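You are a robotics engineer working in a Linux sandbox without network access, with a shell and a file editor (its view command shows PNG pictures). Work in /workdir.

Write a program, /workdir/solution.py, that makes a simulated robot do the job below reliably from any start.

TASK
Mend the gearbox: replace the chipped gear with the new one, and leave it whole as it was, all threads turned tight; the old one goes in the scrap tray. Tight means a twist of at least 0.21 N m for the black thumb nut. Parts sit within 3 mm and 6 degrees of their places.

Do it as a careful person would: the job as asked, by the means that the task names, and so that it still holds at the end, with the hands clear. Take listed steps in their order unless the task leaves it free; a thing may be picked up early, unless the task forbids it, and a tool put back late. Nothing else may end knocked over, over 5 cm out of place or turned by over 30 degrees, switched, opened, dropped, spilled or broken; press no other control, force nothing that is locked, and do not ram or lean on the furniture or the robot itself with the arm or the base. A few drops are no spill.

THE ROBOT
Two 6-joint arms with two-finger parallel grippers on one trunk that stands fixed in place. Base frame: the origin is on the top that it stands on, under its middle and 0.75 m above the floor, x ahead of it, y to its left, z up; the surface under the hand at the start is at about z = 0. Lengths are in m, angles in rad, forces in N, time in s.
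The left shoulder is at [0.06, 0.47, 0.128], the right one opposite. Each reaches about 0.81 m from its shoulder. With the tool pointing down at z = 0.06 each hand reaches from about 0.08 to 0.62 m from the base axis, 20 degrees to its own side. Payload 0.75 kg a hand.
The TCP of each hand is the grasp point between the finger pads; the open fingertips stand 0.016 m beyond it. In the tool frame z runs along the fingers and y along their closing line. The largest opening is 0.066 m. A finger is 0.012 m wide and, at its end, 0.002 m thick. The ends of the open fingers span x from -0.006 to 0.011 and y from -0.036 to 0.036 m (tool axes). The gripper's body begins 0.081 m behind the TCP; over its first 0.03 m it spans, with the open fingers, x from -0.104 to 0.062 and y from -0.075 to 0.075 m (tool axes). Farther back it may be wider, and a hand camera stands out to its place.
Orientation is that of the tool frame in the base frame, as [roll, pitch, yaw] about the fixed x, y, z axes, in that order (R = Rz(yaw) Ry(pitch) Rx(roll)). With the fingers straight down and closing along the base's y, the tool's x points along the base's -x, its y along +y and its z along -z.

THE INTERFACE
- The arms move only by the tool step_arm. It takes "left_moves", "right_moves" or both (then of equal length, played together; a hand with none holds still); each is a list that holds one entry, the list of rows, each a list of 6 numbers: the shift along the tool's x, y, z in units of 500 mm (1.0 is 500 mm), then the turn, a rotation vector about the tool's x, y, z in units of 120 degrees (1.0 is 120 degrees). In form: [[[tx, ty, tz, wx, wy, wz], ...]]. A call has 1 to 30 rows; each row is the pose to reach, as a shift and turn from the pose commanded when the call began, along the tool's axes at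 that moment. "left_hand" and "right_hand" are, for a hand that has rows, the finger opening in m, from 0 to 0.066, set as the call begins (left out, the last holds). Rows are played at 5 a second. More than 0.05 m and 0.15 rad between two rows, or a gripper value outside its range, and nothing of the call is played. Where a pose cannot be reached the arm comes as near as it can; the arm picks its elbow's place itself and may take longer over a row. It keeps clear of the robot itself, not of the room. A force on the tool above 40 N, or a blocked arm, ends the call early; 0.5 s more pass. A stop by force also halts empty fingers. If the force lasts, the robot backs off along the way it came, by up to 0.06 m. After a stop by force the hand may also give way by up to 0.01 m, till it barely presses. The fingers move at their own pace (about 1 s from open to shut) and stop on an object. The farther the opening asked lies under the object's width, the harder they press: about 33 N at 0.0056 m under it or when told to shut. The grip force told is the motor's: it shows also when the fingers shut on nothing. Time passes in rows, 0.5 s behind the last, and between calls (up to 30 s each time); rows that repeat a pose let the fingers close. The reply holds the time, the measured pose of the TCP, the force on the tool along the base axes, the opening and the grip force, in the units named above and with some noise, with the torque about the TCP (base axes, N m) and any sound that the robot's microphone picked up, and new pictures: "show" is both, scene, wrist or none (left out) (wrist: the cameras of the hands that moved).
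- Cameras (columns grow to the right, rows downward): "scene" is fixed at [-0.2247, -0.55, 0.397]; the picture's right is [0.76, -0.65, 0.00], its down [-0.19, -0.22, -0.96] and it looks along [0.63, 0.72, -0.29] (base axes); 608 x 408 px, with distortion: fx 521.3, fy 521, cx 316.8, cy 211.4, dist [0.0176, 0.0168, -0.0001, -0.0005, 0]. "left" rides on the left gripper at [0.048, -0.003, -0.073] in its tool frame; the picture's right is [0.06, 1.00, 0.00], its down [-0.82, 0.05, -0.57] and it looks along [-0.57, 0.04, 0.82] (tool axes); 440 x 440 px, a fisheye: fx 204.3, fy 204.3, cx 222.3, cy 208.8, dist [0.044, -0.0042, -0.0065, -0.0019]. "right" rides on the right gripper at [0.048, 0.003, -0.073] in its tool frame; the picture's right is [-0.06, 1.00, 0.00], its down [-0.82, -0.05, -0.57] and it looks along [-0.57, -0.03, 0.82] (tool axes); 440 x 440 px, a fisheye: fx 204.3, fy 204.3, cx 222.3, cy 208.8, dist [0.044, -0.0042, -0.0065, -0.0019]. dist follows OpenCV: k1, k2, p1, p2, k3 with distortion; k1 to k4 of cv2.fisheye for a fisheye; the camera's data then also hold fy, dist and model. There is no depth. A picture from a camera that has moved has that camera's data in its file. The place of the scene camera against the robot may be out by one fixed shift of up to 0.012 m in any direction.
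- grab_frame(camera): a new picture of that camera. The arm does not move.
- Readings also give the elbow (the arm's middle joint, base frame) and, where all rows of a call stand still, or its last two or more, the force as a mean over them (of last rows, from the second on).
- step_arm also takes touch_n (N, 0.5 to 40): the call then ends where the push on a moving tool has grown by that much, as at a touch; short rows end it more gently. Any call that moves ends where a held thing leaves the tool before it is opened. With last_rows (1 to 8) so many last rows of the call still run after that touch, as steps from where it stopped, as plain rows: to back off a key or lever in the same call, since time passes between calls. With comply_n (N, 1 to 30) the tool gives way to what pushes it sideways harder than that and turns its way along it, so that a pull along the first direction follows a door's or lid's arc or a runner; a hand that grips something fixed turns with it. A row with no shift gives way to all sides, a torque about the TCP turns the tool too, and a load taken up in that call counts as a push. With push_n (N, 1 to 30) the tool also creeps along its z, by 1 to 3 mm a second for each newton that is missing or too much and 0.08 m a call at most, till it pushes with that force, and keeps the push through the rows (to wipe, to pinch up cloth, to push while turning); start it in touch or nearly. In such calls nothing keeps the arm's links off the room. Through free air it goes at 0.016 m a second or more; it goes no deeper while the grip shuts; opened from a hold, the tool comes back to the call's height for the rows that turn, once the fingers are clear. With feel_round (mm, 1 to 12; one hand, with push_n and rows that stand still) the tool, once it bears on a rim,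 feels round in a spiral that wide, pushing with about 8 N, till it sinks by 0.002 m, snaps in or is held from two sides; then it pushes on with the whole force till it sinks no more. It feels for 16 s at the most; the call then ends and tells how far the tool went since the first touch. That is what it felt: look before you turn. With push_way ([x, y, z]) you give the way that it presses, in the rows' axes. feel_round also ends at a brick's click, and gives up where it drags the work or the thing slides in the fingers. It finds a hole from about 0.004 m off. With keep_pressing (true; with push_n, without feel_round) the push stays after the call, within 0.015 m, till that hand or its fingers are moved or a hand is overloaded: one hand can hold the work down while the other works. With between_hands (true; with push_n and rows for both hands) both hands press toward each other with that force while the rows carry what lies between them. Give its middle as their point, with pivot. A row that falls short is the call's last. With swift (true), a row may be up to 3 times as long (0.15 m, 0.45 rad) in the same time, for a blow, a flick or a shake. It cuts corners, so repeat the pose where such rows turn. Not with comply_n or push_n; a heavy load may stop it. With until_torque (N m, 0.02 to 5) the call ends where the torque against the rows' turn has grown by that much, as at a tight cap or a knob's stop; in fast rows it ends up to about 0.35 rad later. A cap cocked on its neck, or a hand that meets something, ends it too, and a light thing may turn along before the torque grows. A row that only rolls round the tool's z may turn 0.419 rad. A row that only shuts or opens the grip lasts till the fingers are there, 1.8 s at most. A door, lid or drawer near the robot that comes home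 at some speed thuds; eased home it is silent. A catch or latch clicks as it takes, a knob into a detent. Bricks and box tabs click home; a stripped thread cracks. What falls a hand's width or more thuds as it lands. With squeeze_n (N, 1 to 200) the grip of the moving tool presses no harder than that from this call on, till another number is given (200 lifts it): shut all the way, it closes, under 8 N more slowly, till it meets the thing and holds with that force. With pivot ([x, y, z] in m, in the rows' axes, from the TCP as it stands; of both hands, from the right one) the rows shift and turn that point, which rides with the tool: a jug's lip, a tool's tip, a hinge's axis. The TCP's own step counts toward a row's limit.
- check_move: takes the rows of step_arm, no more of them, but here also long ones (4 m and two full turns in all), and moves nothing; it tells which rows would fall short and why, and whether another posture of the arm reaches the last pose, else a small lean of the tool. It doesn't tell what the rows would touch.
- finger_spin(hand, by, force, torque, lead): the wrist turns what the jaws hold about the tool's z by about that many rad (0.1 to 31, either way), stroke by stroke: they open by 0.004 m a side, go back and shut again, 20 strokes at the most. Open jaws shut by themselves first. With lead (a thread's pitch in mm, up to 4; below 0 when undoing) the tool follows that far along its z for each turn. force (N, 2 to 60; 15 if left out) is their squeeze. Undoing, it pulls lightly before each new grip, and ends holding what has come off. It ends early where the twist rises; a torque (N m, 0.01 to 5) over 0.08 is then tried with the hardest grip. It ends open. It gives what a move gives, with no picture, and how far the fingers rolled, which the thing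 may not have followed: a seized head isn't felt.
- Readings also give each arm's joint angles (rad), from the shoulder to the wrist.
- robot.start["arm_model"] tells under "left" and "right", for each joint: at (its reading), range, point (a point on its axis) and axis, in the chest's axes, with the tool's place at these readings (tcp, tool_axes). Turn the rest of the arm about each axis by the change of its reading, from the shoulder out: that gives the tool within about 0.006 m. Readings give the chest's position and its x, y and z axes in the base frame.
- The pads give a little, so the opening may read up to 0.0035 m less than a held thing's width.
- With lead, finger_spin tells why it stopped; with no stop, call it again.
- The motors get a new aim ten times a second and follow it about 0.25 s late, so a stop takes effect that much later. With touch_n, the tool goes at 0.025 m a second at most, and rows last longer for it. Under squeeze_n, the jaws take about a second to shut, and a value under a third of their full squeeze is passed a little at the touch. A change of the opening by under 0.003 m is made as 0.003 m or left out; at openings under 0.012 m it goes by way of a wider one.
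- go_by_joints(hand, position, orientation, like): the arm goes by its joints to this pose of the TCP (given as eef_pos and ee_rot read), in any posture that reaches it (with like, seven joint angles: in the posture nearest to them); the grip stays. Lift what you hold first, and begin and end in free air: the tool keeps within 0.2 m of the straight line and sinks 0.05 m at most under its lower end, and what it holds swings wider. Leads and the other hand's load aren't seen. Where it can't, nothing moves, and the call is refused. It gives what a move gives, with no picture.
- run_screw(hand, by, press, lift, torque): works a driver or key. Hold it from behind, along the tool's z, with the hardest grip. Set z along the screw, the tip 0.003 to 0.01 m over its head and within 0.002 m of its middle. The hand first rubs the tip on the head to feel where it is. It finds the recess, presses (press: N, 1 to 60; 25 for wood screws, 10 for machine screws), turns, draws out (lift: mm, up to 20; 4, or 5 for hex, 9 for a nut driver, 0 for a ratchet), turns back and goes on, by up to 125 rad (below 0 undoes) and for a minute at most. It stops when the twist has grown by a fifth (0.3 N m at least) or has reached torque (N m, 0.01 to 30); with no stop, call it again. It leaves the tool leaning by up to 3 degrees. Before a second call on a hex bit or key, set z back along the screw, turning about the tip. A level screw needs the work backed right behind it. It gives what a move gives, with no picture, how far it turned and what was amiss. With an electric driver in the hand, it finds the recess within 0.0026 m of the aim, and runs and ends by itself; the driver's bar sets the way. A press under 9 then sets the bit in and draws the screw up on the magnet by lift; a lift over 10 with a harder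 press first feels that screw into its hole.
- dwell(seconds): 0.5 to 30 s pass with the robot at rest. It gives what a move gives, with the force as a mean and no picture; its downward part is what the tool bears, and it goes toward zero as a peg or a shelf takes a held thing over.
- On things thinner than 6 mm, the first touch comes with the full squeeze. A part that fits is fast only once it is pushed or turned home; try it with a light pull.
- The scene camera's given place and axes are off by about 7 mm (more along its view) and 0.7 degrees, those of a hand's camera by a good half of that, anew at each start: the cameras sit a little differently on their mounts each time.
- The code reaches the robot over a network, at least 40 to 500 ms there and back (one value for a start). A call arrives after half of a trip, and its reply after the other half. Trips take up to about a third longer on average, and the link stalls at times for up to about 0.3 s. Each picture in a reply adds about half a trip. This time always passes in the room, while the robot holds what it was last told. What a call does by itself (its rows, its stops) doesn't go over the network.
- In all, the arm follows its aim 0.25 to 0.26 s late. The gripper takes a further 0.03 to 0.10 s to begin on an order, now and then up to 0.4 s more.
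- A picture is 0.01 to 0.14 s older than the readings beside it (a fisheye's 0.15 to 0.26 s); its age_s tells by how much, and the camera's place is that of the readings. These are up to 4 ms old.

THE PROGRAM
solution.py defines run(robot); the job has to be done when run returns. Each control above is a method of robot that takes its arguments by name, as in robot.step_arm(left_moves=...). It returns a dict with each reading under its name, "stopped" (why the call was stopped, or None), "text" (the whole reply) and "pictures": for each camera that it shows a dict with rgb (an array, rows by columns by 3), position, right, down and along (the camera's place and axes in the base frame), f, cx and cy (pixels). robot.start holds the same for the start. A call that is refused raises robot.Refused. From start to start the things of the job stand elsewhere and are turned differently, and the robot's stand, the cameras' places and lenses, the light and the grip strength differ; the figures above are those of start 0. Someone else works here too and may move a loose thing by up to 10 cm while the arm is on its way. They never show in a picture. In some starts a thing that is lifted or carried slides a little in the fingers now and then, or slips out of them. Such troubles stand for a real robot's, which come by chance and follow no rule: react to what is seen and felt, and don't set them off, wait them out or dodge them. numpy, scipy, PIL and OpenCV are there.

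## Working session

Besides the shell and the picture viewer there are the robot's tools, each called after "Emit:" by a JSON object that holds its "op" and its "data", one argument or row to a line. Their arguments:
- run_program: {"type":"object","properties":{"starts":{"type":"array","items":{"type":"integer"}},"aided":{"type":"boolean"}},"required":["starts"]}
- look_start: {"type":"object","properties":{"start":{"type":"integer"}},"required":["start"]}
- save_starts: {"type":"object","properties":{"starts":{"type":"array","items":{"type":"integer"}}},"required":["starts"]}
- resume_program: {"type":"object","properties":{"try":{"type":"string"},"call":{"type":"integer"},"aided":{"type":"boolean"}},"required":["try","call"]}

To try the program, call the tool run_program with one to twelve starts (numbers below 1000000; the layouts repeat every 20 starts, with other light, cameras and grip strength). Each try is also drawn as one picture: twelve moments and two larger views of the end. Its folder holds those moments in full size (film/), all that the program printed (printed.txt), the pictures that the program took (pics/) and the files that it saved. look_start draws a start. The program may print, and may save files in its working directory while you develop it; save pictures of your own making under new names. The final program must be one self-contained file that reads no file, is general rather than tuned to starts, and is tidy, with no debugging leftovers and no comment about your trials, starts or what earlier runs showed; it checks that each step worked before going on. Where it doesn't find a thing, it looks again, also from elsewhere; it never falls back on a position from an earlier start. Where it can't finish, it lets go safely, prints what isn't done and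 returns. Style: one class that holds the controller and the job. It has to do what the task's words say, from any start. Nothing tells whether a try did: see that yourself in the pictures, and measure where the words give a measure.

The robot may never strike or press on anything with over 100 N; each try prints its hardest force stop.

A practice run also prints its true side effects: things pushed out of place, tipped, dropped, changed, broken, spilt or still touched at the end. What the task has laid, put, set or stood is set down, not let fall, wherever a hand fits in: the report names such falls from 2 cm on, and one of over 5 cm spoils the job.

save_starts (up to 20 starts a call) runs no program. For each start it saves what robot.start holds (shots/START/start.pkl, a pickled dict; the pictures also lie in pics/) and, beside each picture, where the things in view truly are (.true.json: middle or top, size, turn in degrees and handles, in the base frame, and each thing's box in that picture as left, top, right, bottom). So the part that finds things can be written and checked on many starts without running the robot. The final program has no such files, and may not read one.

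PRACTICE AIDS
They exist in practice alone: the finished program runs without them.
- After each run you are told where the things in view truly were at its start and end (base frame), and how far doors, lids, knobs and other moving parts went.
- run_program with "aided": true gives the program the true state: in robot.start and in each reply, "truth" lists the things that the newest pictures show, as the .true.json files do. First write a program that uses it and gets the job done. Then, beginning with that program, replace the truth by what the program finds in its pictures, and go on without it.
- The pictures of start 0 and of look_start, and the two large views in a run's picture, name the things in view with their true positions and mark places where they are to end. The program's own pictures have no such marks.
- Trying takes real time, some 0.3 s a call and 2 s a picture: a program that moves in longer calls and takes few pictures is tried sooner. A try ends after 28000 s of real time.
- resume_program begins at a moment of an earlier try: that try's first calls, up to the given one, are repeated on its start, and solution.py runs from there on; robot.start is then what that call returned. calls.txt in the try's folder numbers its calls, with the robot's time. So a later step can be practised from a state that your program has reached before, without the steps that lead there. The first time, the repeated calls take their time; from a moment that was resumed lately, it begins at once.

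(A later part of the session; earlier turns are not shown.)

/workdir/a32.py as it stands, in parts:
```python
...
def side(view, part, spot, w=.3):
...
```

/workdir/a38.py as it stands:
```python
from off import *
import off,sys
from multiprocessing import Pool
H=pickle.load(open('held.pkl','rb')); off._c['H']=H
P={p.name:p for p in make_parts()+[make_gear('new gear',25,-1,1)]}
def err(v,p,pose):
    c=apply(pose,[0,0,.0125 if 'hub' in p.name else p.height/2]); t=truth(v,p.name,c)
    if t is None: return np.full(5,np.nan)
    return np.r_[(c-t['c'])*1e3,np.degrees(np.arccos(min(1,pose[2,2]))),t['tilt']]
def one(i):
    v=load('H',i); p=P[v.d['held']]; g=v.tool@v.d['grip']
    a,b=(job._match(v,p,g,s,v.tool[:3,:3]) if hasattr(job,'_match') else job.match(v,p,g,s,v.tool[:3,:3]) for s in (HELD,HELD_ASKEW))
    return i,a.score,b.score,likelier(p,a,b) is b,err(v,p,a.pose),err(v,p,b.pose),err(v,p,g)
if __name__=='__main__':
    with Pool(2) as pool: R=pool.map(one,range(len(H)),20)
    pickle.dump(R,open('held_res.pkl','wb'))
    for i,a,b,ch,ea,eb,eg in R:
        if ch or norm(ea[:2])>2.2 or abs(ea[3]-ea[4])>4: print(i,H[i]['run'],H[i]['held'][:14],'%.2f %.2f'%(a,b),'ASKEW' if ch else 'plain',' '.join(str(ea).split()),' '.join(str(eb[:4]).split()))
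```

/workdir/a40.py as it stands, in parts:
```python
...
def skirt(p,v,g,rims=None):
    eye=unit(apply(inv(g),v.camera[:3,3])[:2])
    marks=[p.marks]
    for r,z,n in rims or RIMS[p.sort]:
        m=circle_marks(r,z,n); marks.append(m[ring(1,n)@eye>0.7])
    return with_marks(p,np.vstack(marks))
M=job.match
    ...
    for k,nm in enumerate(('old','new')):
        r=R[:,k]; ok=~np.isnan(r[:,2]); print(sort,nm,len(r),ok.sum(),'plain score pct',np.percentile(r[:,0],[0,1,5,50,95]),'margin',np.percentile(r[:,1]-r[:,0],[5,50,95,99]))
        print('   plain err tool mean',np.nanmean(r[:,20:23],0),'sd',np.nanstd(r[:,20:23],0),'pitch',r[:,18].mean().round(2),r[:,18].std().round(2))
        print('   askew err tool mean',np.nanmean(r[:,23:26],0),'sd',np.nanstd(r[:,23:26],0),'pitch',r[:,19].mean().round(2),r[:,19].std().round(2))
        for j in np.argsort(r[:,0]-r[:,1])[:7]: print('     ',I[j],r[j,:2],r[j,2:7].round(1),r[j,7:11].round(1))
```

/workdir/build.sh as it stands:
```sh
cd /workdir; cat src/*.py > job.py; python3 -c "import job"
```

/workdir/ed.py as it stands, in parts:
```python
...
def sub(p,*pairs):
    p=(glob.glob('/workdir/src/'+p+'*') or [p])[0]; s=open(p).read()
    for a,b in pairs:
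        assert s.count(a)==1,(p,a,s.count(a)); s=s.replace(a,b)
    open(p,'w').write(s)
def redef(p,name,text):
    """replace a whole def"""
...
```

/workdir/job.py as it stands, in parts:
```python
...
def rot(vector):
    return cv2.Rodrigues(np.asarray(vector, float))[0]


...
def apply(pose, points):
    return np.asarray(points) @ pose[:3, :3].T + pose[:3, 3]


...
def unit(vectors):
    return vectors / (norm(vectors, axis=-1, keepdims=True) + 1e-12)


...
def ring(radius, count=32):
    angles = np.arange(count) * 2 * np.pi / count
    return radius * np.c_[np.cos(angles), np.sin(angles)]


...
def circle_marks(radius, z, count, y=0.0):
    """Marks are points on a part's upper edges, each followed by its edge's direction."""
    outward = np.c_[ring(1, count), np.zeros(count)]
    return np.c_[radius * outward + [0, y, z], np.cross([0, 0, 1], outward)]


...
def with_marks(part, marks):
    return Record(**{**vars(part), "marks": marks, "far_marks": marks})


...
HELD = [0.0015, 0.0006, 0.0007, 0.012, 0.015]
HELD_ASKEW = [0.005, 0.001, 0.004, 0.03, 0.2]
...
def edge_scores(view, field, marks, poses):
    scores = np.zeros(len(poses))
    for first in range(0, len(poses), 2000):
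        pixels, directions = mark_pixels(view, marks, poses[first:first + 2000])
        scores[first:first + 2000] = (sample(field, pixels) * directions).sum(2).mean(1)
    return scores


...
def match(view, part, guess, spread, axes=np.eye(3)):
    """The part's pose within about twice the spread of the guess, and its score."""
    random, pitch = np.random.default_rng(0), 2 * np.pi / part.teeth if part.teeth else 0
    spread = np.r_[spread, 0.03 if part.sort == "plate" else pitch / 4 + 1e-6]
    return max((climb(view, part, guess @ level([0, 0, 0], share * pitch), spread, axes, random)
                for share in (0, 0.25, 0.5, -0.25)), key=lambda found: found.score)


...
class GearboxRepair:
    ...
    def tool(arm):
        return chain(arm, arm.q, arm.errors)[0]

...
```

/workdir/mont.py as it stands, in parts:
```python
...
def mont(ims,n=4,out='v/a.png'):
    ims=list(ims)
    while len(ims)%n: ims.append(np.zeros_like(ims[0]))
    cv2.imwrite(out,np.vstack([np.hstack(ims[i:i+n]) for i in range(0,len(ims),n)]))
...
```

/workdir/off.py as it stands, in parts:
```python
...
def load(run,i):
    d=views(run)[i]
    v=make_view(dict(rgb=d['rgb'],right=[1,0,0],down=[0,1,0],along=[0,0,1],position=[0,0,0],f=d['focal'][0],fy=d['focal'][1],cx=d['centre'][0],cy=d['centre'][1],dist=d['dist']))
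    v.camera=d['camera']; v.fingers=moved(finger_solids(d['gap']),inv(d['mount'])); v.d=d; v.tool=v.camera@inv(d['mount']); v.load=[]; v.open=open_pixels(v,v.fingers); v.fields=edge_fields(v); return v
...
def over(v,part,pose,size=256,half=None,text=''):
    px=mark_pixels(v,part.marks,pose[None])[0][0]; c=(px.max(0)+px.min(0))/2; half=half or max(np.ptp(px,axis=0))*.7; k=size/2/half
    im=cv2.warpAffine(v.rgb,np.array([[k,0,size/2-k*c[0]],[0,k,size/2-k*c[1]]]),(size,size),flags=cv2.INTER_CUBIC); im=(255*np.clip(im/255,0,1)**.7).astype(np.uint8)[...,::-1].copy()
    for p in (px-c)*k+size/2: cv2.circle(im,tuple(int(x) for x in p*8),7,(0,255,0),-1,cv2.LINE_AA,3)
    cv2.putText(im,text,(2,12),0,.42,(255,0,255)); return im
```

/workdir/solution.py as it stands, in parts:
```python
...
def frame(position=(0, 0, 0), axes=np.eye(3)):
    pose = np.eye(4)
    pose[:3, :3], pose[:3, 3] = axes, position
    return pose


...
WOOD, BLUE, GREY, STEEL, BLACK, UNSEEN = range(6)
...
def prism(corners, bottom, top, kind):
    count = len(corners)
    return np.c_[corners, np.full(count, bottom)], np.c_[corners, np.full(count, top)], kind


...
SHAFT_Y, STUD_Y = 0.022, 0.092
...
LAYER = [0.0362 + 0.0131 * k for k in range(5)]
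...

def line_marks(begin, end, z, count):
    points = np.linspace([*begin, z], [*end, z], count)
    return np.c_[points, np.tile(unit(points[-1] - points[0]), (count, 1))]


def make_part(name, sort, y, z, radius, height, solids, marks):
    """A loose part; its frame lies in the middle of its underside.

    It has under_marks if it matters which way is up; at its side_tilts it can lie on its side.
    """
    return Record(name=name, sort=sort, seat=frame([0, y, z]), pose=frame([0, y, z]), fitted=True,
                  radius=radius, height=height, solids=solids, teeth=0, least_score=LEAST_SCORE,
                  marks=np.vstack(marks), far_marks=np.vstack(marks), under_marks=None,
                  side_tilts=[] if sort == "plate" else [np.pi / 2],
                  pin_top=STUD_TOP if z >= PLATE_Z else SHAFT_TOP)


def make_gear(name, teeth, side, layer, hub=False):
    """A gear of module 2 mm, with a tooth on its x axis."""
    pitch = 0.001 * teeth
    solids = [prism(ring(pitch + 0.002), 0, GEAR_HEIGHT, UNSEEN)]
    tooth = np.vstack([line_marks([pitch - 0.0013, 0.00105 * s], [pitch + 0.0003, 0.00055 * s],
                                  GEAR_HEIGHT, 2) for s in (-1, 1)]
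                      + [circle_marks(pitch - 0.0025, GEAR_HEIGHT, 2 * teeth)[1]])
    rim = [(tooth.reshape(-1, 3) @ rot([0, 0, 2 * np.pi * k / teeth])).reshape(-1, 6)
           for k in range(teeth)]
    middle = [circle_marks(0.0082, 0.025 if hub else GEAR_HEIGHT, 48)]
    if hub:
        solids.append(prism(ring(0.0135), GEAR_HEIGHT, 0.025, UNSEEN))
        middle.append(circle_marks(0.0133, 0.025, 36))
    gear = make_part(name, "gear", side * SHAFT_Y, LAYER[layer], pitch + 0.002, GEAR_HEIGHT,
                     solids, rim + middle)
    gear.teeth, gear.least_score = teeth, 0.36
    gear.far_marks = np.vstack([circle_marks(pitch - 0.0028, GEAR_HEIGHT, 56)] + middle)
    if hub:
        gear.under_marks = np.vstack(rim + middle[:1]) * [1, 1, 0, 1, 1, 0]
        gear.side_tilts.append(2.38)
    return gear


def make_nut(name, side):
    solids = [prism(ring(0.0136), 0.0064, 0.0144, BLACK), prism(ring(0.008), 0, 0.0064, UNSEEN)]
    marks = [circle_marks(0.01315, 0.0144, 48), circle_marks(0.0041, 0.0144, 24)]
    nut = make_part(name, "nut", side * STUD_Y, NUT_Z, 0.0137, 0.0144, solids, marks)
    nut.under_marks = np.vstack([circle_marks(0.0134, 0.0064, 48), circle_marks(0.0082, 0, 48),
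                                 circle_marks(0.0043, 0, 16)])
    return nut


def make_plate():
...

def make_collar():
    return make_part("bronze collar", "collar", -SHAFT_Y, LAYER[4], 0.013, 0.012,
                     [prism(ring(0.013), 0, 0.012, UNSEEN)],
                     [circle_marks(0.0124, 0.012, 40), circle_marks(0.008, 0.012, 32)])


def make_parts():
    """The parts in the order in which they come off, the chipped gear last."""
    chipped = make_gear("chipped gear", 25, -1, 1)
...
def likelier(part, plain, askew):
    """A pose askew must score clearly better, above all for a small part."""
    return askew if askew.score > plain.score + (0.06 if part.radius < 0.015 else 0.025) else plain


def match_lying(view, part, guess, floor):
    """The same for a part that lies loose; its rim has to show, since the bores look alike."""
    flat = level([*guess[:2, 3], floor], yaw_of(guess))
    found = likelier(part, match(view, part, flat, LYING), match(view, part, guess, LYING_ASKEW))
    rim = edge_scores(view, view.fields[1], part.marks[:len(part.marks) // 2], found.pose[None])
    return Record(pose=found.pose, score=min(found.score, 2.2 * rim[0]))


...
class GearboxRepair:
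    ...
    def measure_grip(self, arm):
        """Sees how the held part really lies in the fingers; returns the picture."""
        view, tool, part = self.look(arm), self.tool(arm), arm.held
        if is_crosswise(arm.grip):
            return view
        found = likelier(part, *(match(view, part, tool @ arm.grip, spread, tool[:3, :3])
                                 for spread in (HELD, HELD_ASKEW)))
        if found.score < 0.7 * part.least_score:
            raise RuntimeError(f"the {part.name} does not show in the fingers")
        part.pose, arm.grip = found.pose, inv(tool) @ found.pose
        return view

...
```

```bash
cd /workdir && cat > a41.py <<'E'
from a40 import *
np.set_printoptions(precision=2)
I,R=pickle.load(open('held_nut.pkl','rb'))
ds=np.arange(-12,13,2)*1e-4
groups={'rim near':(.01315,.0144,1),'rim far':(.01315,.0144,-1),'rim side':(.01315,.0144,0),'hole near':(.0041,.0144,1),'hole far':(.0041,.0144,-1),'hole side':(.0041,.0144,0),'knurl low':(.0136,.0064,1),'neck low':(.0082,0,1),'bore low':(.0042,0,-1)}
def three(i):
    v=load('H',i); p=P[v.d['held']]; g=v.tool@v.d['grip']; a=M(v,p,g,HELD,v.tool[:3,:3]).pose
    eye=unit(apply(inv(a),v.camera[:3,3])[:2]); c=ring(1,72)@eye
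    return [[edge_scores(v,v.fields[1],circle_marks(r+d,z,72)[(c*s>.75) if s else abs(c)<.5],a[None])[0] for d in ds] for r,z,s in groups.values()]
with Pool(2) as pool: S=np.array(pool.map(three,I[::3]))
print(ds*1e3)
for k,n in enumerate(groups): print(n.ljust(10),S[:,k].mean(0),'best sd',np.std(ds[S[:,k].argmax(1)]*1e3).round(2))
ims=[]
for i in (1728,1729,1732,373,1147,0):
    v=load('H',i); p=P[v.d['held']]; g=v.tool@v.d['grip']; p=skirt(p,v,g)
    for s in (HELD,HELD_ASKEW):
        f=job.match(v,p,g,s,v.tool[:3,:3]); ims.append(over(v,p,f.pose,300,42,'%d %.2f'%(i,f.score)))
mont(ims,4)
E
OMP_NUM_THREADS=1 OPENBLAS_NUM_THREADS=1 timeout 570 python3 a41.py
```

```text
[-1.2 -1.  -0.8 -0.6 -0.4 -0.2  0.   0.2  0.4  0.6  0.8  1.   1.2]
rim near   [0.13 0.21 0.31 0.42 0.53 0.6  0.62 0.6  0.55 0.48 0.42 0.36 0.29] best sd 0.25
rim far    [0.48 0.58 0.68 0.77 0.85 0.88 0.88 0.83 0.74 0.62 0.48 0.35 0.23] best sd 0.16
rim side   [0.09 0.11 0.14 0.15 0.16 0.16 0.15 0.13 0.11 0.08 0.05 0.03 0.02] best sd 0.25
hole near  [0.18 0.14 0.13 0.15 0.21 0.3  0.39 0.46 0.49 0.47 0.41 0.32 0.23] best sd 0.49
hole far   [0.01 0.05 0.11 0.2  0.33 0.46 0.57 0.63 0.65 0.61 0.53 0.42 0.3 ] best sd 0.31
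hole side  [0.16 0.2  0.26 0.33 0.41 0.47 0.52 0.53 0.51 0.45 0.37 0.27 0.17] best sd 0.39
knurl low  [0.03 0.07 0.14 0.24 0.36 0.48 0.59 0.66 0.66 0.6  0.49 0.37 0.24] best sd 0.29
neck low   [0.44 0.44 0.44 0.43 0.41 0.39 0.36 0.32 0.28 0.23 0.19 0.14 0.1 ] best sd 0.51
bore low   [ 0.19  0.15  0.09  0.02 -0.02 -0.02  0.04  0.13  0.23  0.31  0.35  0.36  0.33] best sd 0.61
```

View /workdir/v/a.png

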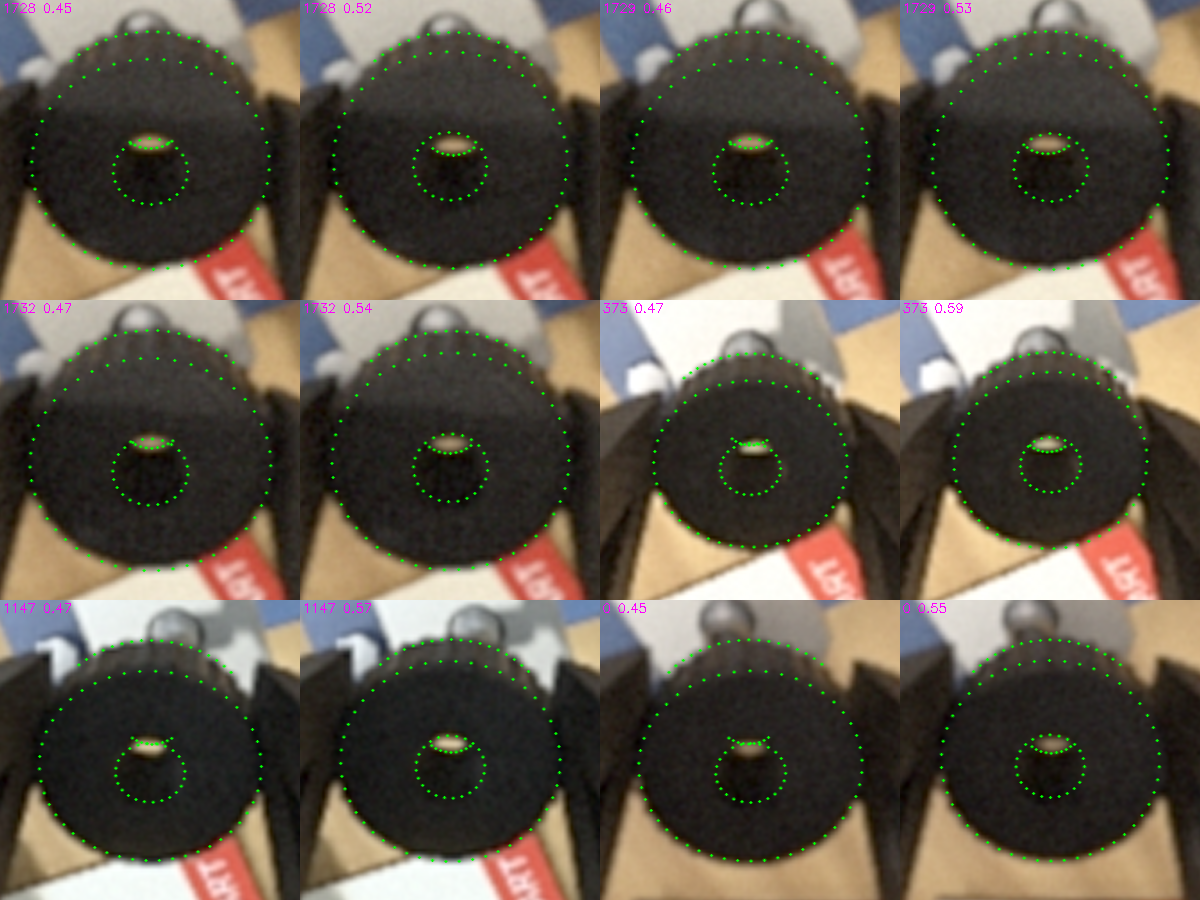

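```bash
cd /workdir && cat > a42.py <<'E'
from a38 import *
M=job.match
def arc(r,z,n,c=0.75): return circle_marks(r,z,n)[ring(1,n)[:,0]>c]
SETS={'nut':[None,np.vstack([circle_marks(.01315,.0144,48),circle_marks(.00445,.0144,24),arc(.0139,.0064,72),arc(-.0051,0,36,.8)])],
 'collar':[None,np.vstack([circle_marks(0.0124, 0.012, 40), circle_marks(0.008, 0.012, 32),arc(.0127,0,48),arc(-.008,0,36)])]}
def held(p,v,g,m):
    if m is None: return p
    x,y,_=apply(inv(g),v.camera[:3,3]); return with_marks(p,(m.reshape(-1,3)@rot([0,0,-np.arctan2(y,x)])).reshape(-1,6))
def two(i):
    v=load('H',i); p=P[v.d['held']]; g=v.tool@v.d['grip']; out=[]
    for m in SETS[p.sort][1:]:
        q=held(p,v,g,m)
        a,b=(M(v,q,g,s,v.tool[:3,:3]) for s in (HELD,HELD_ASKEW))
        out.append(np.r_[a.score,b.score,err(v,p,a.pose),err(v,p,b.pose),(inv(v.tool)@a.pose)[:3,3]*1e3,(inv(v.tool)@b.pose)[:3,3]*1e3,np.degrees((inv(v.tool)@a.pose)[0,2]),np.degrees((inv(v.tool)@b.pose)[0,2]),v.tool[:3,:3].T@err(v,p,a.pose)[:3],v.tool[:3,:3].T@err(v,p,b.pose)[:3]])
    return out
ds=np.arange(-12,13,2)*1e-4
groups={'rim near':(.0124,.012,1),'rim far':(.0124,.012,-1),'rim side':(.0124,.012,0),'hole near':(.008,.012,1),'hole far':(.008,.012,-1),'hole side':(.008,.012,0),'low':(.0127,.0,1),'bore low':(.008,0,-1)}
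def three(i):
    v=load('H',i); p=P[v.d['held']]; g=v.tool@v.d['grip']; a=M(v,p,g,HELD,v.tool[:3,:3]).pose
    eye=unit(apply(inv(a),v.camera[:3,3])[:2]); c=ring(1,72)@eye
    return [[edge_scores(v,v.fields[1],circle_marks(r+d,z,72)[(c*s>.75) if s else abs(c)<.5],a[None])[0] for d in ds] for r,z,s in groups.values()]
if __name__=='__main__':
  for sort in ('nut','collar'):
    I=[i for i in range(len(H)) if P[H[i]['held']].sort==sort]
    with Pool(2) as pool: R=np.array(pool.map(two,I,10))
    np.set_printoptions(precision=2)
    for k in range(R.shape[1]):
        r=R[:,k]; ok=~np.isnan(r[:,2]); print(sort,k,'plain score pct',np.percentile(r[:,0],[0,1,5,50,95]),'margin',np.percentile(r[:,1]-r[:,0],[5,50,95,99]))
        print('   plain err tool mean',np.nanmean(r[:,20:23],0),'sd',np.nanstd(r[:,20:23],0),'pitch',r[:,18].mean().round(2),r[:,18].std().round(2))
        print('   askew err tool mean',np.nanmean(r[:,23:26],0),'sd',np.nanstd(r[:,23:26],0),'max',np.abs(r[:,23:26]).max(0),'pitch',r[:,19].mean().round(2),r[:,19].std().round(2))
        for j in np.argsort(r[:,0]-r[:,1])[:6]: print('     ',I[j],r[j,:2],r[j,2:7].round(1),r[j,7:11].round(1))
  with Pool(2) as pool: S=np.array(pool.map(three,I[::2]))
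  for k,n in enumerate(groups): print(n.ljust(10),S[:,k].mean(0))
E
OMP_NUM_THREADS=1 OPENBLAS_NUM_THREADS=1 timeout 570 python3 a42.py
```

```text
nut 0 plain score pct [0.32 0.51 0.57 0.69 0.77] margin [-0.    0.    0.02  0.04]
   plain err tool mean [-0.59 -0.14  1.18] sd [0.57 0.45 0.72] pitch -0.04 0.9
   askew err tool mean [-0.74 -0.14  1.49] sd [0.64 0.44 0.91] max [2.69 1.6  4.53] pitch 0.05 1.49
      921 [0.32 0.65] [-2.1 -1.8  5.4  1.1  1. ] [ 0.6  0.2 -1.2  1.4]
      1730 [0.51 0.68] [-1.9 -0.  -0.7  1.7 11. ] [-1.7 -0.1 -2.1  9.9]
      40 [0.56 0.61] [-1.2  0.2 -1.4  1.5  3. ] [-0.8  0.4 -1.1  4.1]
      1734 [0.5  0.54] [-0.3  0.  -1.7  0.8  1. ] [-0.3  0.6 -2.7  4.2]
      1558 [0.64 0.67] [ 0.3  1.3 -1.2  1.2  3. ] [ 0.8  1.9 -2.8  2.5]
      1235 [0.56 0.59] [-0.8 -0.3 -1.2  1.3  2. ] [-0.4 -0.  -0.7  2.3]
collar 0 plain score pct [0.42 0.65 0.68 0.78 0.84] margin [-0.01  0.01  0.04  0.06]
   plain err tool mean [-0.08 -0.07  0.  ] sd [0.58 0.49 0.73] pitch 0.83 1.44
   askew err tool mean [-0.35 -0.09  0.5 ] sd [0.63 0.47 1.05] max [1.93 1.28 3.64] pitch 2.39 2.45
      1676 [0.42 0.8 ] [-0.4  0.2  0.5  1.  18. ] [ 0.4 -0.3  0.5 16.2]
      730 [0.65 0.72] [-0.2  0.5 -0.2  0.8  0. ] [ 0.   1.1 -2.6  5.7]
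      992 [0.68 0.74] [ 0.6 -1.2 -0.3  1.8  1. ] [ 0.5 -1.4 -0.7  4.8]
      1648 [0.76 0.81] [0.4 0.1 0.8 0.6 0. ] [0.3 0.6 1.7 3.4]
      1279 [0.68 0.73] [-0.5 -0.4 -0.9  1.3  1. ] [ 0.9 -0.5 -3.1  3.8]
      365 [0.77 0.82] [ 0.4  0.1 -1.6  0.8  0. ] [ 0.6  0.4 -2.4  4.9]
rim near   [0.21 0.28 0.35 0.45 0.56 0.65 0.67 0.62 0.55 0.52 0.51 0.47 0.38]
rim far    [0.27 0.36 0.46 0.58 0.68 0.76 0.79 0.78 0.73 0.64 0.53 0.41 0.3 ]
rim side   [0.04 0.06 0.07 0.08 0.09 0.09 0.08 0.07 0.05 0.04 0.03 0.02 0.01]
hole near  [0.12 0.22 0.36 0.52 0.67 0.79 0.86 0.84 0.77 0.63 0.48 0.33 0.22]
hole far   [0.31 0.39 0.49 0.6  0.7  0.77 0.8  0.78 0.71 0.61 0.49 0.37 0.27]
hole side  [0.1  0.18 0.28 0.4  0.54 0.64 0.68 0.65 0.56 0.46 0.36 0.26 0.18]
low        [0.42 0.55 0.68 0.77 0.82 0.8  0.73 0.61 0.47 0.32 0.19 0.1  0.04]
bore low   [0.14 0.21 0.29 0.4  0.51 0.62 0.72 0.79 0.82 0.82 0.77 0.69 0.58]
```

```bash
cd /workdir && cat ed.py && sed -n 260,366p src/30*.py
```

```text
import glob
def sub(p,*pairs):
    p=(glob.glob('/workdir/src/'+p+'*') or [p])[0]; s=open(p).read()
    for a,b in pairs:
        assert s.count(a)==1,(p,a,s.count(a)); s=s.replace(a,b)
    open(p,'w').write(s)
def redef(p,name,text):
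    """replace a whole def"""
    import re
    p=(glob.glob('/workdir/src/'+p+'*') or [p])[0]; L=open(p).read().split('\n')
    i=[k for k,l in enumerate(L) if re.match(r'\s*def '+name+r'\(',l)]; assert len(i)==1,(name,i); i=i[0]
    ind=len(L[i])-len(L[i].lstrip()); j=i+1
    while j<len(L) and (not L[j].strip() or len(L[j])-len(L[j].lstrip())>ind): j+=1
    while not L[j-1].strip(): j-=1
    L[i:j]=text.strip('\n').split('\n') if text else []
    if not text: del L[i]
    open(p,'w').write('\n'.join(L))
    brush = cv2.getStructuringElement(cv2.MORPH_ELLIPSE, (13, 13))
    cues = [*cv2.split(edge_fields(Record(rgb=rgb, open=steepness > 0))[1]),
            cv2.morphologyEx(np.float32(odd & (steepness > 0)), cv2.MORPH_CLOSE, brush)]
    options = []
    for tilt, yaw in product(part.side_tilts, np.arange(48) * np.pi / 24):
        pose = level([*spot, 0], yaw) @ pitched(tilt) @ frame([0, 0, -part.height / 2])
        pose = above(pose, -underside(part, pose))
        hits = first_hit(moved(part.solids, pose), eye, unit(points - eye).reshape(-1, 3))
        shape = np.float32(hits >= 0).reshape(odd.shape)
        dy, dx = np.gradient(cv2.GaussianBlur(shape, (0, 0), 1))
        kernels = [*np.array([dy * dy - dx * dx, -2 * dx * dy]) * 0.7 / (dx * dx + dy * dy).sum(),
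                   (2 * shape - cv2.dilate(shape, brush)) * 0.3 / shape.sum()]
        _, score, _, (column, row) = cv2.minMaxLoc(
            sum(cv2.filter2D(cue, -1, kernel, borderType=0) for cue, kernel in zip(cues, kernels)))
        options.append(Record(pose=frame([*(cells[row, column] - spot), 0]) @ pose,
                              score=score * part.least_score / LEAST_SCORE))
    return max(options, key=lambda option: option.score)


def match_any_way(view, part, guess, floor):
    """The pose of a part that has fallen near the guess: upright, upside down or on its side."""
    spot = apply(guess, [0, 0, part.height / 2])[:2]
    turn = frame([0, 0, -underside(part, pitched(np.pi))]) @ pitched(np.pi)
    if is_fallen(guess):
        guess = guess @ turn if is_upside_down(guess) else frame([*spot, floor])
    best = match_lying(view, part, guess, floor)
    if part.under_marks is not None:
        marks = np.c_[apply(turn, part.under_marks[:, :3]), part.under_marks[:, 3:] @ turn[:3, :3]]
        found = match_lying(view, with_marks(part, marks), guess, floor)
        if found.score > best.score * (0.72 if part.sort == "nut" else 1):  # a nut's neck is faint
            best = Record(pose=found.pose @ turn, score=found.score)
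    if part.side_tilts and best.score < 1.22 * part.least_score:
        found = match_on_side(view, part, spot)
        if found.score > part.least_score:
            best = found
    return best


def spread_over(spots, poses):
    """Each of the poses shifted to each of the spots on the table."""
    poses = np.tile(poses, (len(spots), 1, 1, 1))
    poses[..., :2, 3] += spots[:, None]
    return poses.reshape(-1, 4, 4)


def resting(part, poses, heights):
    """Level poses let down onto a chart of heights: lying flat and, at a step, also leaning."""
    rim = np.vstack([ring(radius - 0.002, 24) + [x, y] for x, y, _, radius in footprint(part)[::4]])
    under = at_cells(heights, rim @ poses[:, :2, :2].transpose(0, 2, 1) + poses[:, None, :2, 3])
    slopes = 1.5 * under @ np.linalg.pinv(rim).T
    flat, leaning = poses.copy(), poses.copy()
    flat[:, 2, 3] += at_cells(heights, poses[:, :2, 3])
    leaning[:, 2, 3] += (under - slopes @ rim.T).max(1)
    turns = Rotation.from_rotvec(np.arctan(slopes) @ [[0, -1, 0], [1, 0, 0]])
    leaning[:, :3, :3] = poses[:, :3, :3] @ turns.as_matrix()
    poses = np.vstack([flat, leaning[np.abs(turns.magnitude() - 0.32) < 0.29]])
    return poses[poses[:, 2, 3] < 0.045]


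def best_apart(poses, scores):
    """The three best poses that do not lie next to a better one."""
    poses, best = np.asarray(poses)[np.argsort(scores)[::-1]], []
    while len(poses) and len(best) < 3:
        best.append(poses[0])
        poses = poses[norm((poses - poses[0])[:, :2, 3], axis=1) > 0.012]
    return best


def contrast(odd, radius):
    """Chart of how clearly a disc of this radius stands out from the wood around it."""
    span = np.hypot(*np.mgrid[-14:15, -14:15]) * CELL / radius
    inner, outer = (span > 0.35) & (span < 0.9), (span > 1.4) & (span < 2)
    return cv2.filter2D(odd, -1, inner / inner.sum() - 1.5 * outer / outer.sum()).clip(0)


def scan(view, part, allowed, heights):
    """The likeliest poses of a part that lies on one of the allowed cells, seen from afar."""
    blueness, greenness, steepness = from_above(view, part.height)
    odd, allowed = 1.0 - looks_wooden(blueness, greenness), allowed & (steepness > 0.68)
    shapes = [level([x, y, 0.001]) for x, y in oblong(1, 1) * CELL / 4]
    if part.sort == "plate":
        allowed &= cv2.blur(odd, (7, 7)) > 0.7
        shapes = [level([0, 0, 0.001], yaw_of(part.pose) + 0.04 * k) for k in range(-39, 40)]
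    poses = resting(part, spread_over(CELLS[allowed], shapes), heights)
    poses = poses[(unit(view.camera[:3, 3] - poses[:, :3, 3]) * poses[:, :3, 2]).sum(1) > 0.55]
    field, bonus = sum(view.fields) / 2, 0.2 * contrast(odd * (steepness > 0), part.radius) ** 2
    scores = edge_scores(view, field, part.far_marks[::2], poses) + at_cells(bonus, poses[:, :2, 3])
    for pose in best_apart(poses, scores):
        found = match(view, part, pose, LYING_ASKEW)
        coarse = edge_scores(view, field, part.far_marks, found.pose[None])[0]
        found.score = (found.score + coarse) / 2 + at_cells(bonus, pose[:2, 3])
        if found.score > 0.25:
            yield found


def scan_on_side(view, part, allowed):
    """Upright poses at the spots where the part seems to lie on its side, with wood around it."""
    blueness, greenness, steepness = from_above(view, part.radius)
    odd, allowed = 1.0 - looks_wooden(blueness, greenness), allowed & (steepness > 0.68)
    middle, around = (cv2.GaussianBlur(odd, (0, 0), k * part.radius / CELL) for k in (0.4, 1.2))
    for pose in best_apart(spread_over(CELLS[allowed], [np.eye(4)]), (middle - around)[allowed]):
        found = match_on_side(view, part, pose[:2, 3])
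        if found.score > 0.9 * part.least_score:
            x, y, _ = apply(found.pose, [0, 0, part.height / 2])
            yield Record(pose=frame([x, y, 0]), score=found.score)
```

```bash
cd /workdir && cmp solution.py job_v8.py && grep -c held_marks src/30*.py; cp -rn src src_v8; cat > e10.py <<'E'
from ed import *
sub('30',('''def line_marks(''','''def arc_marks(radius, z, count):
    """The quarter of a circle's marks around +x, or with a negative radius around -x."""
    return circle_marks(radius, z, count)[ring(1, count)[:, 0] > 0.78]


def turned_marks(marks, yaw):
    return (marks.reshape(-1, 3) @ rot([0, 0, -yaw])).reshape(-1, 6)


def line_marks('''),
('''    It has under_marks if it matters which way is up; at its side_tilts it can lie on its side.
''','''    It has under_marks if it matters which way is up; at its side_tilts it can lie on its side.
    A small one has held_marks, with the lower edges that a camera on its +x side sees as well.
'''),
('''                  side_tilts=[] if sort == "plate" else [np.pi / 2],
''','''                  held_marks=None, side_tilts=[] if sort == "plate" else [np.pi / 2],
'''),
('''    rim = [(tooth.reshape(-1, 3) @ rot([0, 0, 2 * np.pi * k / teeth])).reshape(-1, 6)
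           for k in range(teeth)]
''','''    rim = [turned_marks(tooth, -2 * np.pi * k / teeth) for k in range(teeth)]
'''),
('''                                 circle_marks(0.0043, 0, 16)])
''','''                                 circle_marks(0.0043, 0, 16)])
    nut.held_marks = np.vstack([circle_marks(0.013, 0.0144, 48), circle_marks(0.0044, 0.0144, 24),
                                arc_marks(0.0137, 0.0064, 72), arc_marks(-0.0051, 0, 36)])
'''),
('''def match_lying(''','''def match_held(view, part, guess, axes):
    """The same for a part in the fingers, which may have slid or swung in them."""
    if part.held_marks is not None:
        x, y, _ = apply(inv(guess), view.camera[:3, 3])
        part = with_marks(part, turned_marks(part.held_marks, np.arctan2(y, x)))
    plain, askew = (match(view, part, guess, spread, axes) for spread in (HELD, HELD_ASKEW))
    return likelier(part, plain, askew)


def match_lying('''))
redef('30','make_collar','''
def make_collar():
    marks = [circle_marks(0.0124, 0.012, 40), circle_marks(0.008, 0.012, 32)]
    collar = make_part("bronze collar", "collar", -SHAFT_Y, LAYER[4], 0.013, 0.012,
                       [prism(ring(0.013), 0, 0.012, UNSEEN)], marks)
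    collar.held_marks = np.vstack(marks + [arc_marks(0.0124, 0, 48), arc_marks(-0.0085, 0, 36)])
    return collar
''')
sub('65',('''        found = likelier(part, *(match(view, part, tool @ arm.grip, spread, tool[:3, :3])
                                 for spread in (HELD, HELD_ASKEW)))
''','''        found = match_held(view, part, tool @ arm.grip, tool[:3, :3])
'''))
E
python3 e10.py && ./build.sh
cat > a43.py <<'E'
from a38 import *
def two(i):
    v=load('H',i); p=P[v.d['held']]; g=v.tool@v.d['grip']; rng=np.random.default_rng(i); out=[]
    for k in (0,1):
        c=apply(g,[0,0,.008]); w=v.tool[:3,:3]@[0,k*rng.uniform(-.2,.2),0]; d=v.tool[:3,:3]@(k*rng.uniform(-1,1,3)*[.004,.0005,.004])
        f=match_held(v,p,frame(c+d,rot(w))@frame(-c)@g,v.tool[:3,:3]); e=err(v,p,f.pose)
        out.append(np.r_[f.score,v.tool[:3,:3].T@e[:3],e[3]-e[4]])
    return out
for sort in ('nut','collar'):
    I=[i for i in range(len(H)) if P[H[i]['held']].sort==sort]
    with Pool(2) as pool: R=np.array(pool.map(two,I,10))
    np.set_printoptions(precision=2)
    for k in (0,1):
        r=R[:,k]; print(sort,('as logged','wrong guess')[k],'min score',r[:,0].min().round(2),'mean',r[:,1:].mean(0),'sd',r[:,1:].std(0),'max',np.abs(r[:,1:]).max(0))
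E
OMP_NUM_THREADS=1 OPENBLAS_NUM_THREADS=1 timeout 570 python3 a43.py
```

```text
0
nut as logged min score 0.48 mean [-0.28 -0.16  0.72 -0.16] sd [0.55 0.45 0.66 0.88] max [1.91 1.68 2.37 2.81]
nut wrong guess min score 0.49 mean [-0.23 -0.16  0.65  0.77] sd [0.69 0.45 1.06 1.29] max [3.02 1.76 3.7  7.37]
collar as logged min score 0.66 mean [ 0.19 -0.1  -0.21  0.19] sd [0.58 0.47 0.78 0.88] max [1.9  1.28 2.63 5.91]
collar wrong guess min score 0.65 mean [ 0.16 -0.12 -0.13  1.2 ] sd [0.66 0.46 1.11 1.42] max [2.1  1.35 3.76 6.35]
```

```bash
cd /workdir && cat runs/035_start814/printed.txt; awk '{printf "%s:%.1f%s ", $1, $2-p, ($4=="step_arm"?"":substr($4,1,1)); p=$2}' runs/035_start814/calls.txt | tr ' ' '\n' | awk -F: '($1>=100 && $1<=235) || $1>=590' | tr '\n' ' '
```

```text
Trying again: the fingers missed the right thumb nut.
The gearbox is mended.
100:1.5 101:1.3 102:1.0 103:1.8 104:3.5 105:3.0 106:3.3 107:3.0 108:3.5 109:3.3 110:3.3 111:3.3 112:3.3 113:3.0 114:3.4 115:3.3 116:3.2 117:3.1 118:3.5 119:3.1 120:3.4 121:3.3 122:0.8 123:0.9 124:0.8 125:3.3 126:3.2 127:0.9 128:3.4 129:3.3 130:3.2 131:1.5 132:1.7 133:1.1d 134:0.2g 135:7.2 136:4.3 137:1.1d 138:0.2g 139:2.6 140:2.4 141:0.9 142:1.5 143:2.4 144:1.3 145:1.2d 146:0.1g 147:7.2 148:1.0 149:4.9 150:1.1d 151:0.1g 152:1.7 153:1.1 154:1.3 155:0.8 156:2.3 157:0.9 158:0.8 159:0.9 160:3.3 161:3.1 162:3.4 163:3.3 164:0.8 165:3.5 166:3.1 167:3.2 168:3.3 169:1.0 170:3.2 171:3.1 172:0.8 173:3.3 174:3.3 175:0.8 176:0.9 177:3.6 178:3.3 179:0.8 180:0.9 181:0.8 182:0.9 183:3.2 184:3.3 185:0.9 186:3.4 187:3.1 188:0.8 189:3.3 190:3.2 191:1.0 192:3.5 193:3.3 194:0.9 195:0.8 196:3.3 197:1.4 198:3.3 199:0.8 200:2.9 201:1.4 202:1.5 203:1.2 204:3.1 205:1.2d 206:0.2g 207:3.8 208:1.2d 209:0.1g 210:1.9 211:1.3 212:1.1 213:0.8 214:2.5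 215:0.8 216:0.9 217:0.8 218:0.9 219:3.4 220:3.2 221:3.3 222:3.0 223:3.3 224:3.2 225:0.9 226:0.8 227:3.5 228:3.3 229:3.4 230:3.1 231:0.9 232:3.2 233:3.3 234:0.8 235:1.0 590:1.4 591:1.3 592:1.3 593:2.5 594:1.1d 595:0.1g 596:7.2 597:2.9 598:1.1d 599:0.2g 600:1.7 601:0.9 602:0.8 603:0.9 604:0.8 605:0.9 606:2.8 607:1.7 608:2.6 609:0.9 610:1.4 611:2.5 612:1.4 613:1.2d 614:0.2g 615:5.8 616:1.1d 617:0.2g 618:2.3 619:1.5 620:1.2 621:1.8 622:2.5 623:1.1d 624:0.2g 625:5.3 626:1.2d 627:0.2g 628:2.0 629:1.0 630:0.9 631:0.8 632:0.9 633:0.8 634:0.9 635:1.0 636:0.9 637:2.8 638:2.5 639:0.8 640:1.5 641:2.4 642:1.1 643:1.1d 644:0.3g 645:5.6 646:5.9 647:1.2d 648:0.1g 649:2.1 650:1.3 651:1.4 652:1.3 653:2.4 654:1.2d 655:0.1g 656:7.0 657:1.1d 658:0.2g 659:1.7 660:0.9 661:0.9 662:0.8 663:2.5 664:1.7 665:6.1 666:3.2 667:0.8 668:0.9 669:0.8 670:0.9 671:3.4 672:3.3 673:3.6 674:3.2 675:3.9 676:3.3 677:4.0 678:3.3 679:0.8 680:0.9 681:3.6 682:3.3 683:4.1 684:3.0 685:4.1 686:3.1 687:3.9 688:3.5 689:3.8 690:3.1 691:2.0 692:1.2 693:1.1 694:1.2 695:1.3 696:1.3 697:1.3 698:1.2 699:1.3 700:1.2 701:1.3 702:1.2 703:1.3 704:1.4 705:2.6 706:1.3 707:1.1d 708:0.2g 709:5.2 710:6.7 711:1.3 712:1.1d 713:0.2g 714:2.3 715:1.5 716:1.3 717:1.6 718:2.3 719:1.2d 720:0.1g 721:7.2 722:4.7 723:1.2d 724:0.1g 725:1.6 726:0.9 727:0.9 728:0.9 729:0.8 730:0.9 731:0.8 732:0.9 733:0.8 734:2.3 735:1.6 736:6.1 737:3.0 738:0.9 739:3.7 740:3.2 741:3.9 742:3.2 743:4.1 744:3.2 745:4.4 746:3.1 747:3.5 748:3.1 749:3.9 750:3.2 751:4.0 752:3.4 753:4.1 754:3.0 755:4.1 756:3.0 757:1.9 758:1.6 759:0.8 760:1.1 761:1.2 762:1.3 763:1.5 764:2.5 765:1.0 766:1.1d 767:0.2g 768:4.6 769:5.2 770:1.1d 771:0.2g 772:1.4 773:1.1 774:1.2 775:0.9 776:1.6 777:0.9 778:0.8 779:1.1 780:1.2 781:1.3 782:1.2 783:1.3 784:1.3 785:1.4 786:1.3 787:1.2 788:1.5 789:2.5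 790:1.2 791:1.2d 792:0.2g 793:5.3 794:3.8 795:1.2d 796:0.2g 797:1.6 798:1.3 799:1.2 800:1.1 801:1.0 802:0.9 803:1.0 804:0.8 805:2.5 806:1.0 807:1.3 808:1.2 809:1.4 810:2.5 811:1.5 812:1.1d 813:0.2g 814:4.5 
```

```bash
cd /workdir && cat > solution.py <<'E'
import numpy as np
def tell(tag,r):
    for h in ('left','right'):
        if h+'_eef_pos' in r: print(tag,h,r[h+'_eef_pos'],r[h+'_ee_rot'],'gap',r[h+'_finger_gap'],r[h+'_grasp_force'],'F',r[h+'_wrist_force'],r[h+'_ft_torque'],r.get('stopped'))
    print('   ',[(t['centre'],t['yaw'],t['tilt']) for t in r.get('truth',[]) if 'nut' in t['name'] and 'centre' in t])
def run(robot):
    tell('start',robot.start)
    tell('dwell',robot.dwell(seconds=1))
    tell('pic',robot.grab_frame(camera='left'))
E
```

```text
(no output)
```

Emit:
{"op": "resume_program", "data": {
  "try": "035_start814",
  "call": 200,
  "aided": true
}}

```text
start 814: the program ran to its end; ended at 412 s after 2 calls; force stops 0; side effects: none; picture: runs/040_start814/film.png
truly, at the start (base frame, m): twenty-eight-tooth gear middle [0.34, 0.048, 0.043], turned 96.0 degrees; sixteen-tooth gear middle [0.34, 0.092, 0.043], turned -90.0 degrees; new gear middle [0.233, 0.379, 0.013], turned -129.0 degrees; nineteen-tooth gear middle [0.34, 0.092, 0.056], turned -90.0 degrees; twenty-two-tooth gear middle [0.34, 0.048, 0.069], turned 98.0 degrees; twenty-two-tooth gear middle [0.34, 0.092, 0.069], turned -90.0 degrees; nineteen-tooth gear middle [0.34, 0.048, 0.082], turned 99.0 degrees; hub gear middle [0.34, 0.092, 0.088], turned -90.0 degrees; bronze collar middle [0.34, 0.048, 0.095], turned -90.0 degrees; end plate middle [0.34, 0.07, 0.106], turned -90.0 degrees; black thumb nut middle [0.34, 0.162, 0.118], turned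 -90.0 degrees; black thumb nut middle [0.34, -0.022, 0.118], turned -90.0 degrees; chipped gear middle [0.34, 0.048, 0.056], turned 97.0 degrees; scrap tray top [0.313, -0.198, 0.004], turned -117.0 degrees; leaflet middle [0.597, 0.153, 0.133], turned -93.0 degrees; scrap tray middle [0.313, -0.198, 0.016], turned -117.0 degrees
truly, at the end (base frame, m): twenty-eight-tooth gear middle [0.34, 0.048, 0.043], turned 96.0 degrees; sixteen-tooth gear middle [0.34, 0.092, 0.043], turned -90.0 degrees; new gear middle [0.233, 0.379, 0.013], turned -129.0 degrees; nineteen-tooth gear middle [0.34, 0.092, 0.056], turned -90.0 degrees; twenty-two-tooth gear middle [0.34, 0.048, 0.069], turned 98.0 degrees; twenty-two-tooth gear middle [0.34, 0.092, 0.069], turned -90.0 degrees; nineteen-tooth gear middle [0.34, 0.048, 0.082], turned 99.0 degrees; hub gear middle [0.34, 0.092, 0.088], turned -90.0 degrees; bronze collar middle [0.34, 0.048, 0.095], turned -90.0 degrees; end plate middle [0.34, 0.07, 0.106], turned -90.0 degrees; black thumb nut middle [0.229, 0.086, 0.008], turned 138.0 degrees; black thumb nut middle [0.34, -0.022, 0.126], turned -26.0 degrees; chipped gear middle [0.34, 0.048, 0.056], turned 97.0 degrees; scrap tray top [0.313, -0.198, 0.004], turned -117.0 degrees; scrap tray middle [0.313, -0.198, 0.016], turned -117.0 degrees; packing card middle [0.294, 0.378, 0.003], turned -60.0 degrees
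start left [0.2701, 0.4487, 0.2489] [-3.109, 0.006, 2.648] gap 0.066 0.1 F [-0.1, 0.0, -0.6] [0.0, 0.01, 0.01] stopped in row 10 (right hand): the held thing left the tool; the commanded pose is now the measured one
start right [0.3378, -0.0464, 0.135] [3.121, -0.119, -1.642] gap 0.0 23.7 F [0.6, 0.0, 0.3] [-0.11, -0.02, 0.01] stopped in row 10 (right hand): the held thing left the tool; the commanded pose is now the measured one
    [([0.229, 0.086, 0.008], 138.0, 0), ([0.34, -0.022, 0.126], -26.0, 0)]
dwell left [0.2701, 0.4486, 0.2489] [-3.109, 0.006, 2.648] gap 0.066 0.1 F [-0.7, 0.1, 0.3] [-0.03, 0.03, -0.02] None
dwell right [0.3376, -0.0464, 0.1349] [3.119, -0.119, -1.642] gap 0.0 24.0 F [1.7, 3.7, 1.3] [-0.23, 0.04, 0.04] None
    [([0.229, 0.086, 0.008], 138.0, 0), ([0.34, -0.022, 0.126], -26.0, 0)]
    [([0.229, 0.086, 0.008], 138.0, 0), ([0.34, -0.022, 0.126], -26.0, 0)]
```

Emit:
{"op": "resume_program", "data": {
  "try": "035_start814",
  "call": 199,
  "aided": true
}}

```text
start 814: the program ran to its end; ended at 409 s after 2 calls; force stops 0; side effects: none; picture: runs/041_start814/film.png
truly, at the start (base frame, m): twenty-eight-tooth gear middle [0.34, 0.048, 0.043], turned 96.0 degrees; sixteen-tooth gear middle [0.34, 0.092, 0.043], turned -90.0 degrees; new gear middle [0.233, 0.379, 0.013], turned -129.0 degrees; nineteen-tooth gear middle [0.34, 0.092, 0.056], turned -90.0 degrees; twenty-two-tooth gear middle [0.34, 0.048, 0.069], turned 98.0 degrees; twenty-two-tooth gear middle [0.34, 0.092, 0.069], turned -90.0 degrees; nineteen-tooth gear middle [0.34, 0.048, 0.082], turned 99.0 degrees; hub gear middle [0.34, 0.092, 0.088], turned -90.0 degrees; bronze collar middle [0.34, 0.048, 0.095], turned -90.0 degrees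; end plate middle [0.34, 0.07, 0.106], turned -90.0 degrees; black thumb nut middle [0.34, 0.162, 0.118], turned -90.0 degrees; black thumb nut middle [0.34, -0.022, 0.118], turned -90.0 degrees; chipped gear middle [0.34, 0.048, 0.056], turned 97.0 degrees; scrap tray top [0.313, -0.198, 0.004], turned -117.0 degrees; leaflet middle [0.597, 0.153, 0.133], turned -93.0 degrees; scrap tray middle [0.313, -0.198, 0.016], turned -117.0 degrees
truly, at the end (base frame, m): twenty-eight-tooth gear middle [0.34, 0.048, 0.043], turned 96.0 degrees; sixteen-tooth gear middle [0.34, 0.092, 0.043], turned -90.0 degrees; new gear middle [0.233, 0.379, 0.013], turned -129.0 degrees; nineteen-tooth gear middle [0.34, 0.092, 0.056], turned -90.0 degrees; twenty-two-tooth gear middle [0.34, 0.048, 0.069], turned 98.0 degrees; twenty-two-tooth gear middle [0.34, 0.092, 0.069], turned -90.0 degrees; nineteen-tooth gear middle [0.34, 0.048, 0.082], turned 99.0 degrees; hub gear middle [0.34, 0.092, 0.088], turned -90.0 degrees; bronze collar middle [0.34, 0.048, 0.095], turned -90.0 degrees; end plate middle [0.34, 0.07, 0.106], turned -90.0 degrees; black thumb nut middle [0.229, 0.086, 0.008], turned 138.0 degrees; black thumb nut middle [0.34, -0.022, 0.126], turned -28.0 degrees; chipped gear middle [0.34, 0.048, 0.056], turned 97.0 degrees; scrap tray top [0.313, -0.198, 0.004], turned -117.0 degrees; scrap tray middle [0.313, -0.198, 0.016], turned -117.0 degrees; packing card middle [0.294, 0.378, 0.003], turned -60.0 degrees
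start left [0.2701, 0.4486, 0.2489] [-3.109, 0.006, 2.648] gap 0.066 0.1 F [-0.1, 0.0, -0.6] [0.0, 0.01, 0.01] None
start right [0.3433, -0.0258, 0.133] [-3.129, 0.033, 2.262] gap 0.0382 0.1 F [10.3, 15.7, 3.4] [-0.24, 0.05, 0.0] None
    [([0.229, 0.086, 0.008], 138.0, 0), ([0.34, -0.022, 0.126], -28.0, 0)]
dwell left [0.2701, 0.4486, 0.2489] [-3.109, 0.006, 2.648] gap 0.066 0.1 F [-0.7, 0.1, 0.3] [-0.03, 0.03, -0.02] None
dwell right [0.3432, -0.0259, 0.133] [-3.13, 0.033, 2.26] gap 0.0382 0.0 F [9.1, 15.7, 2.8] [-0.26, 0.06, 0.03] None
    [([0.229, 0.086, 0.008], 138.0, 0), ([0.34, -0.022, 0.126], -28.0, 0)]
    [([0.229, 0.086, 0.008], 138.0, 0), ([0.34, -0.022, 0.126], -28.0, 0)]
```

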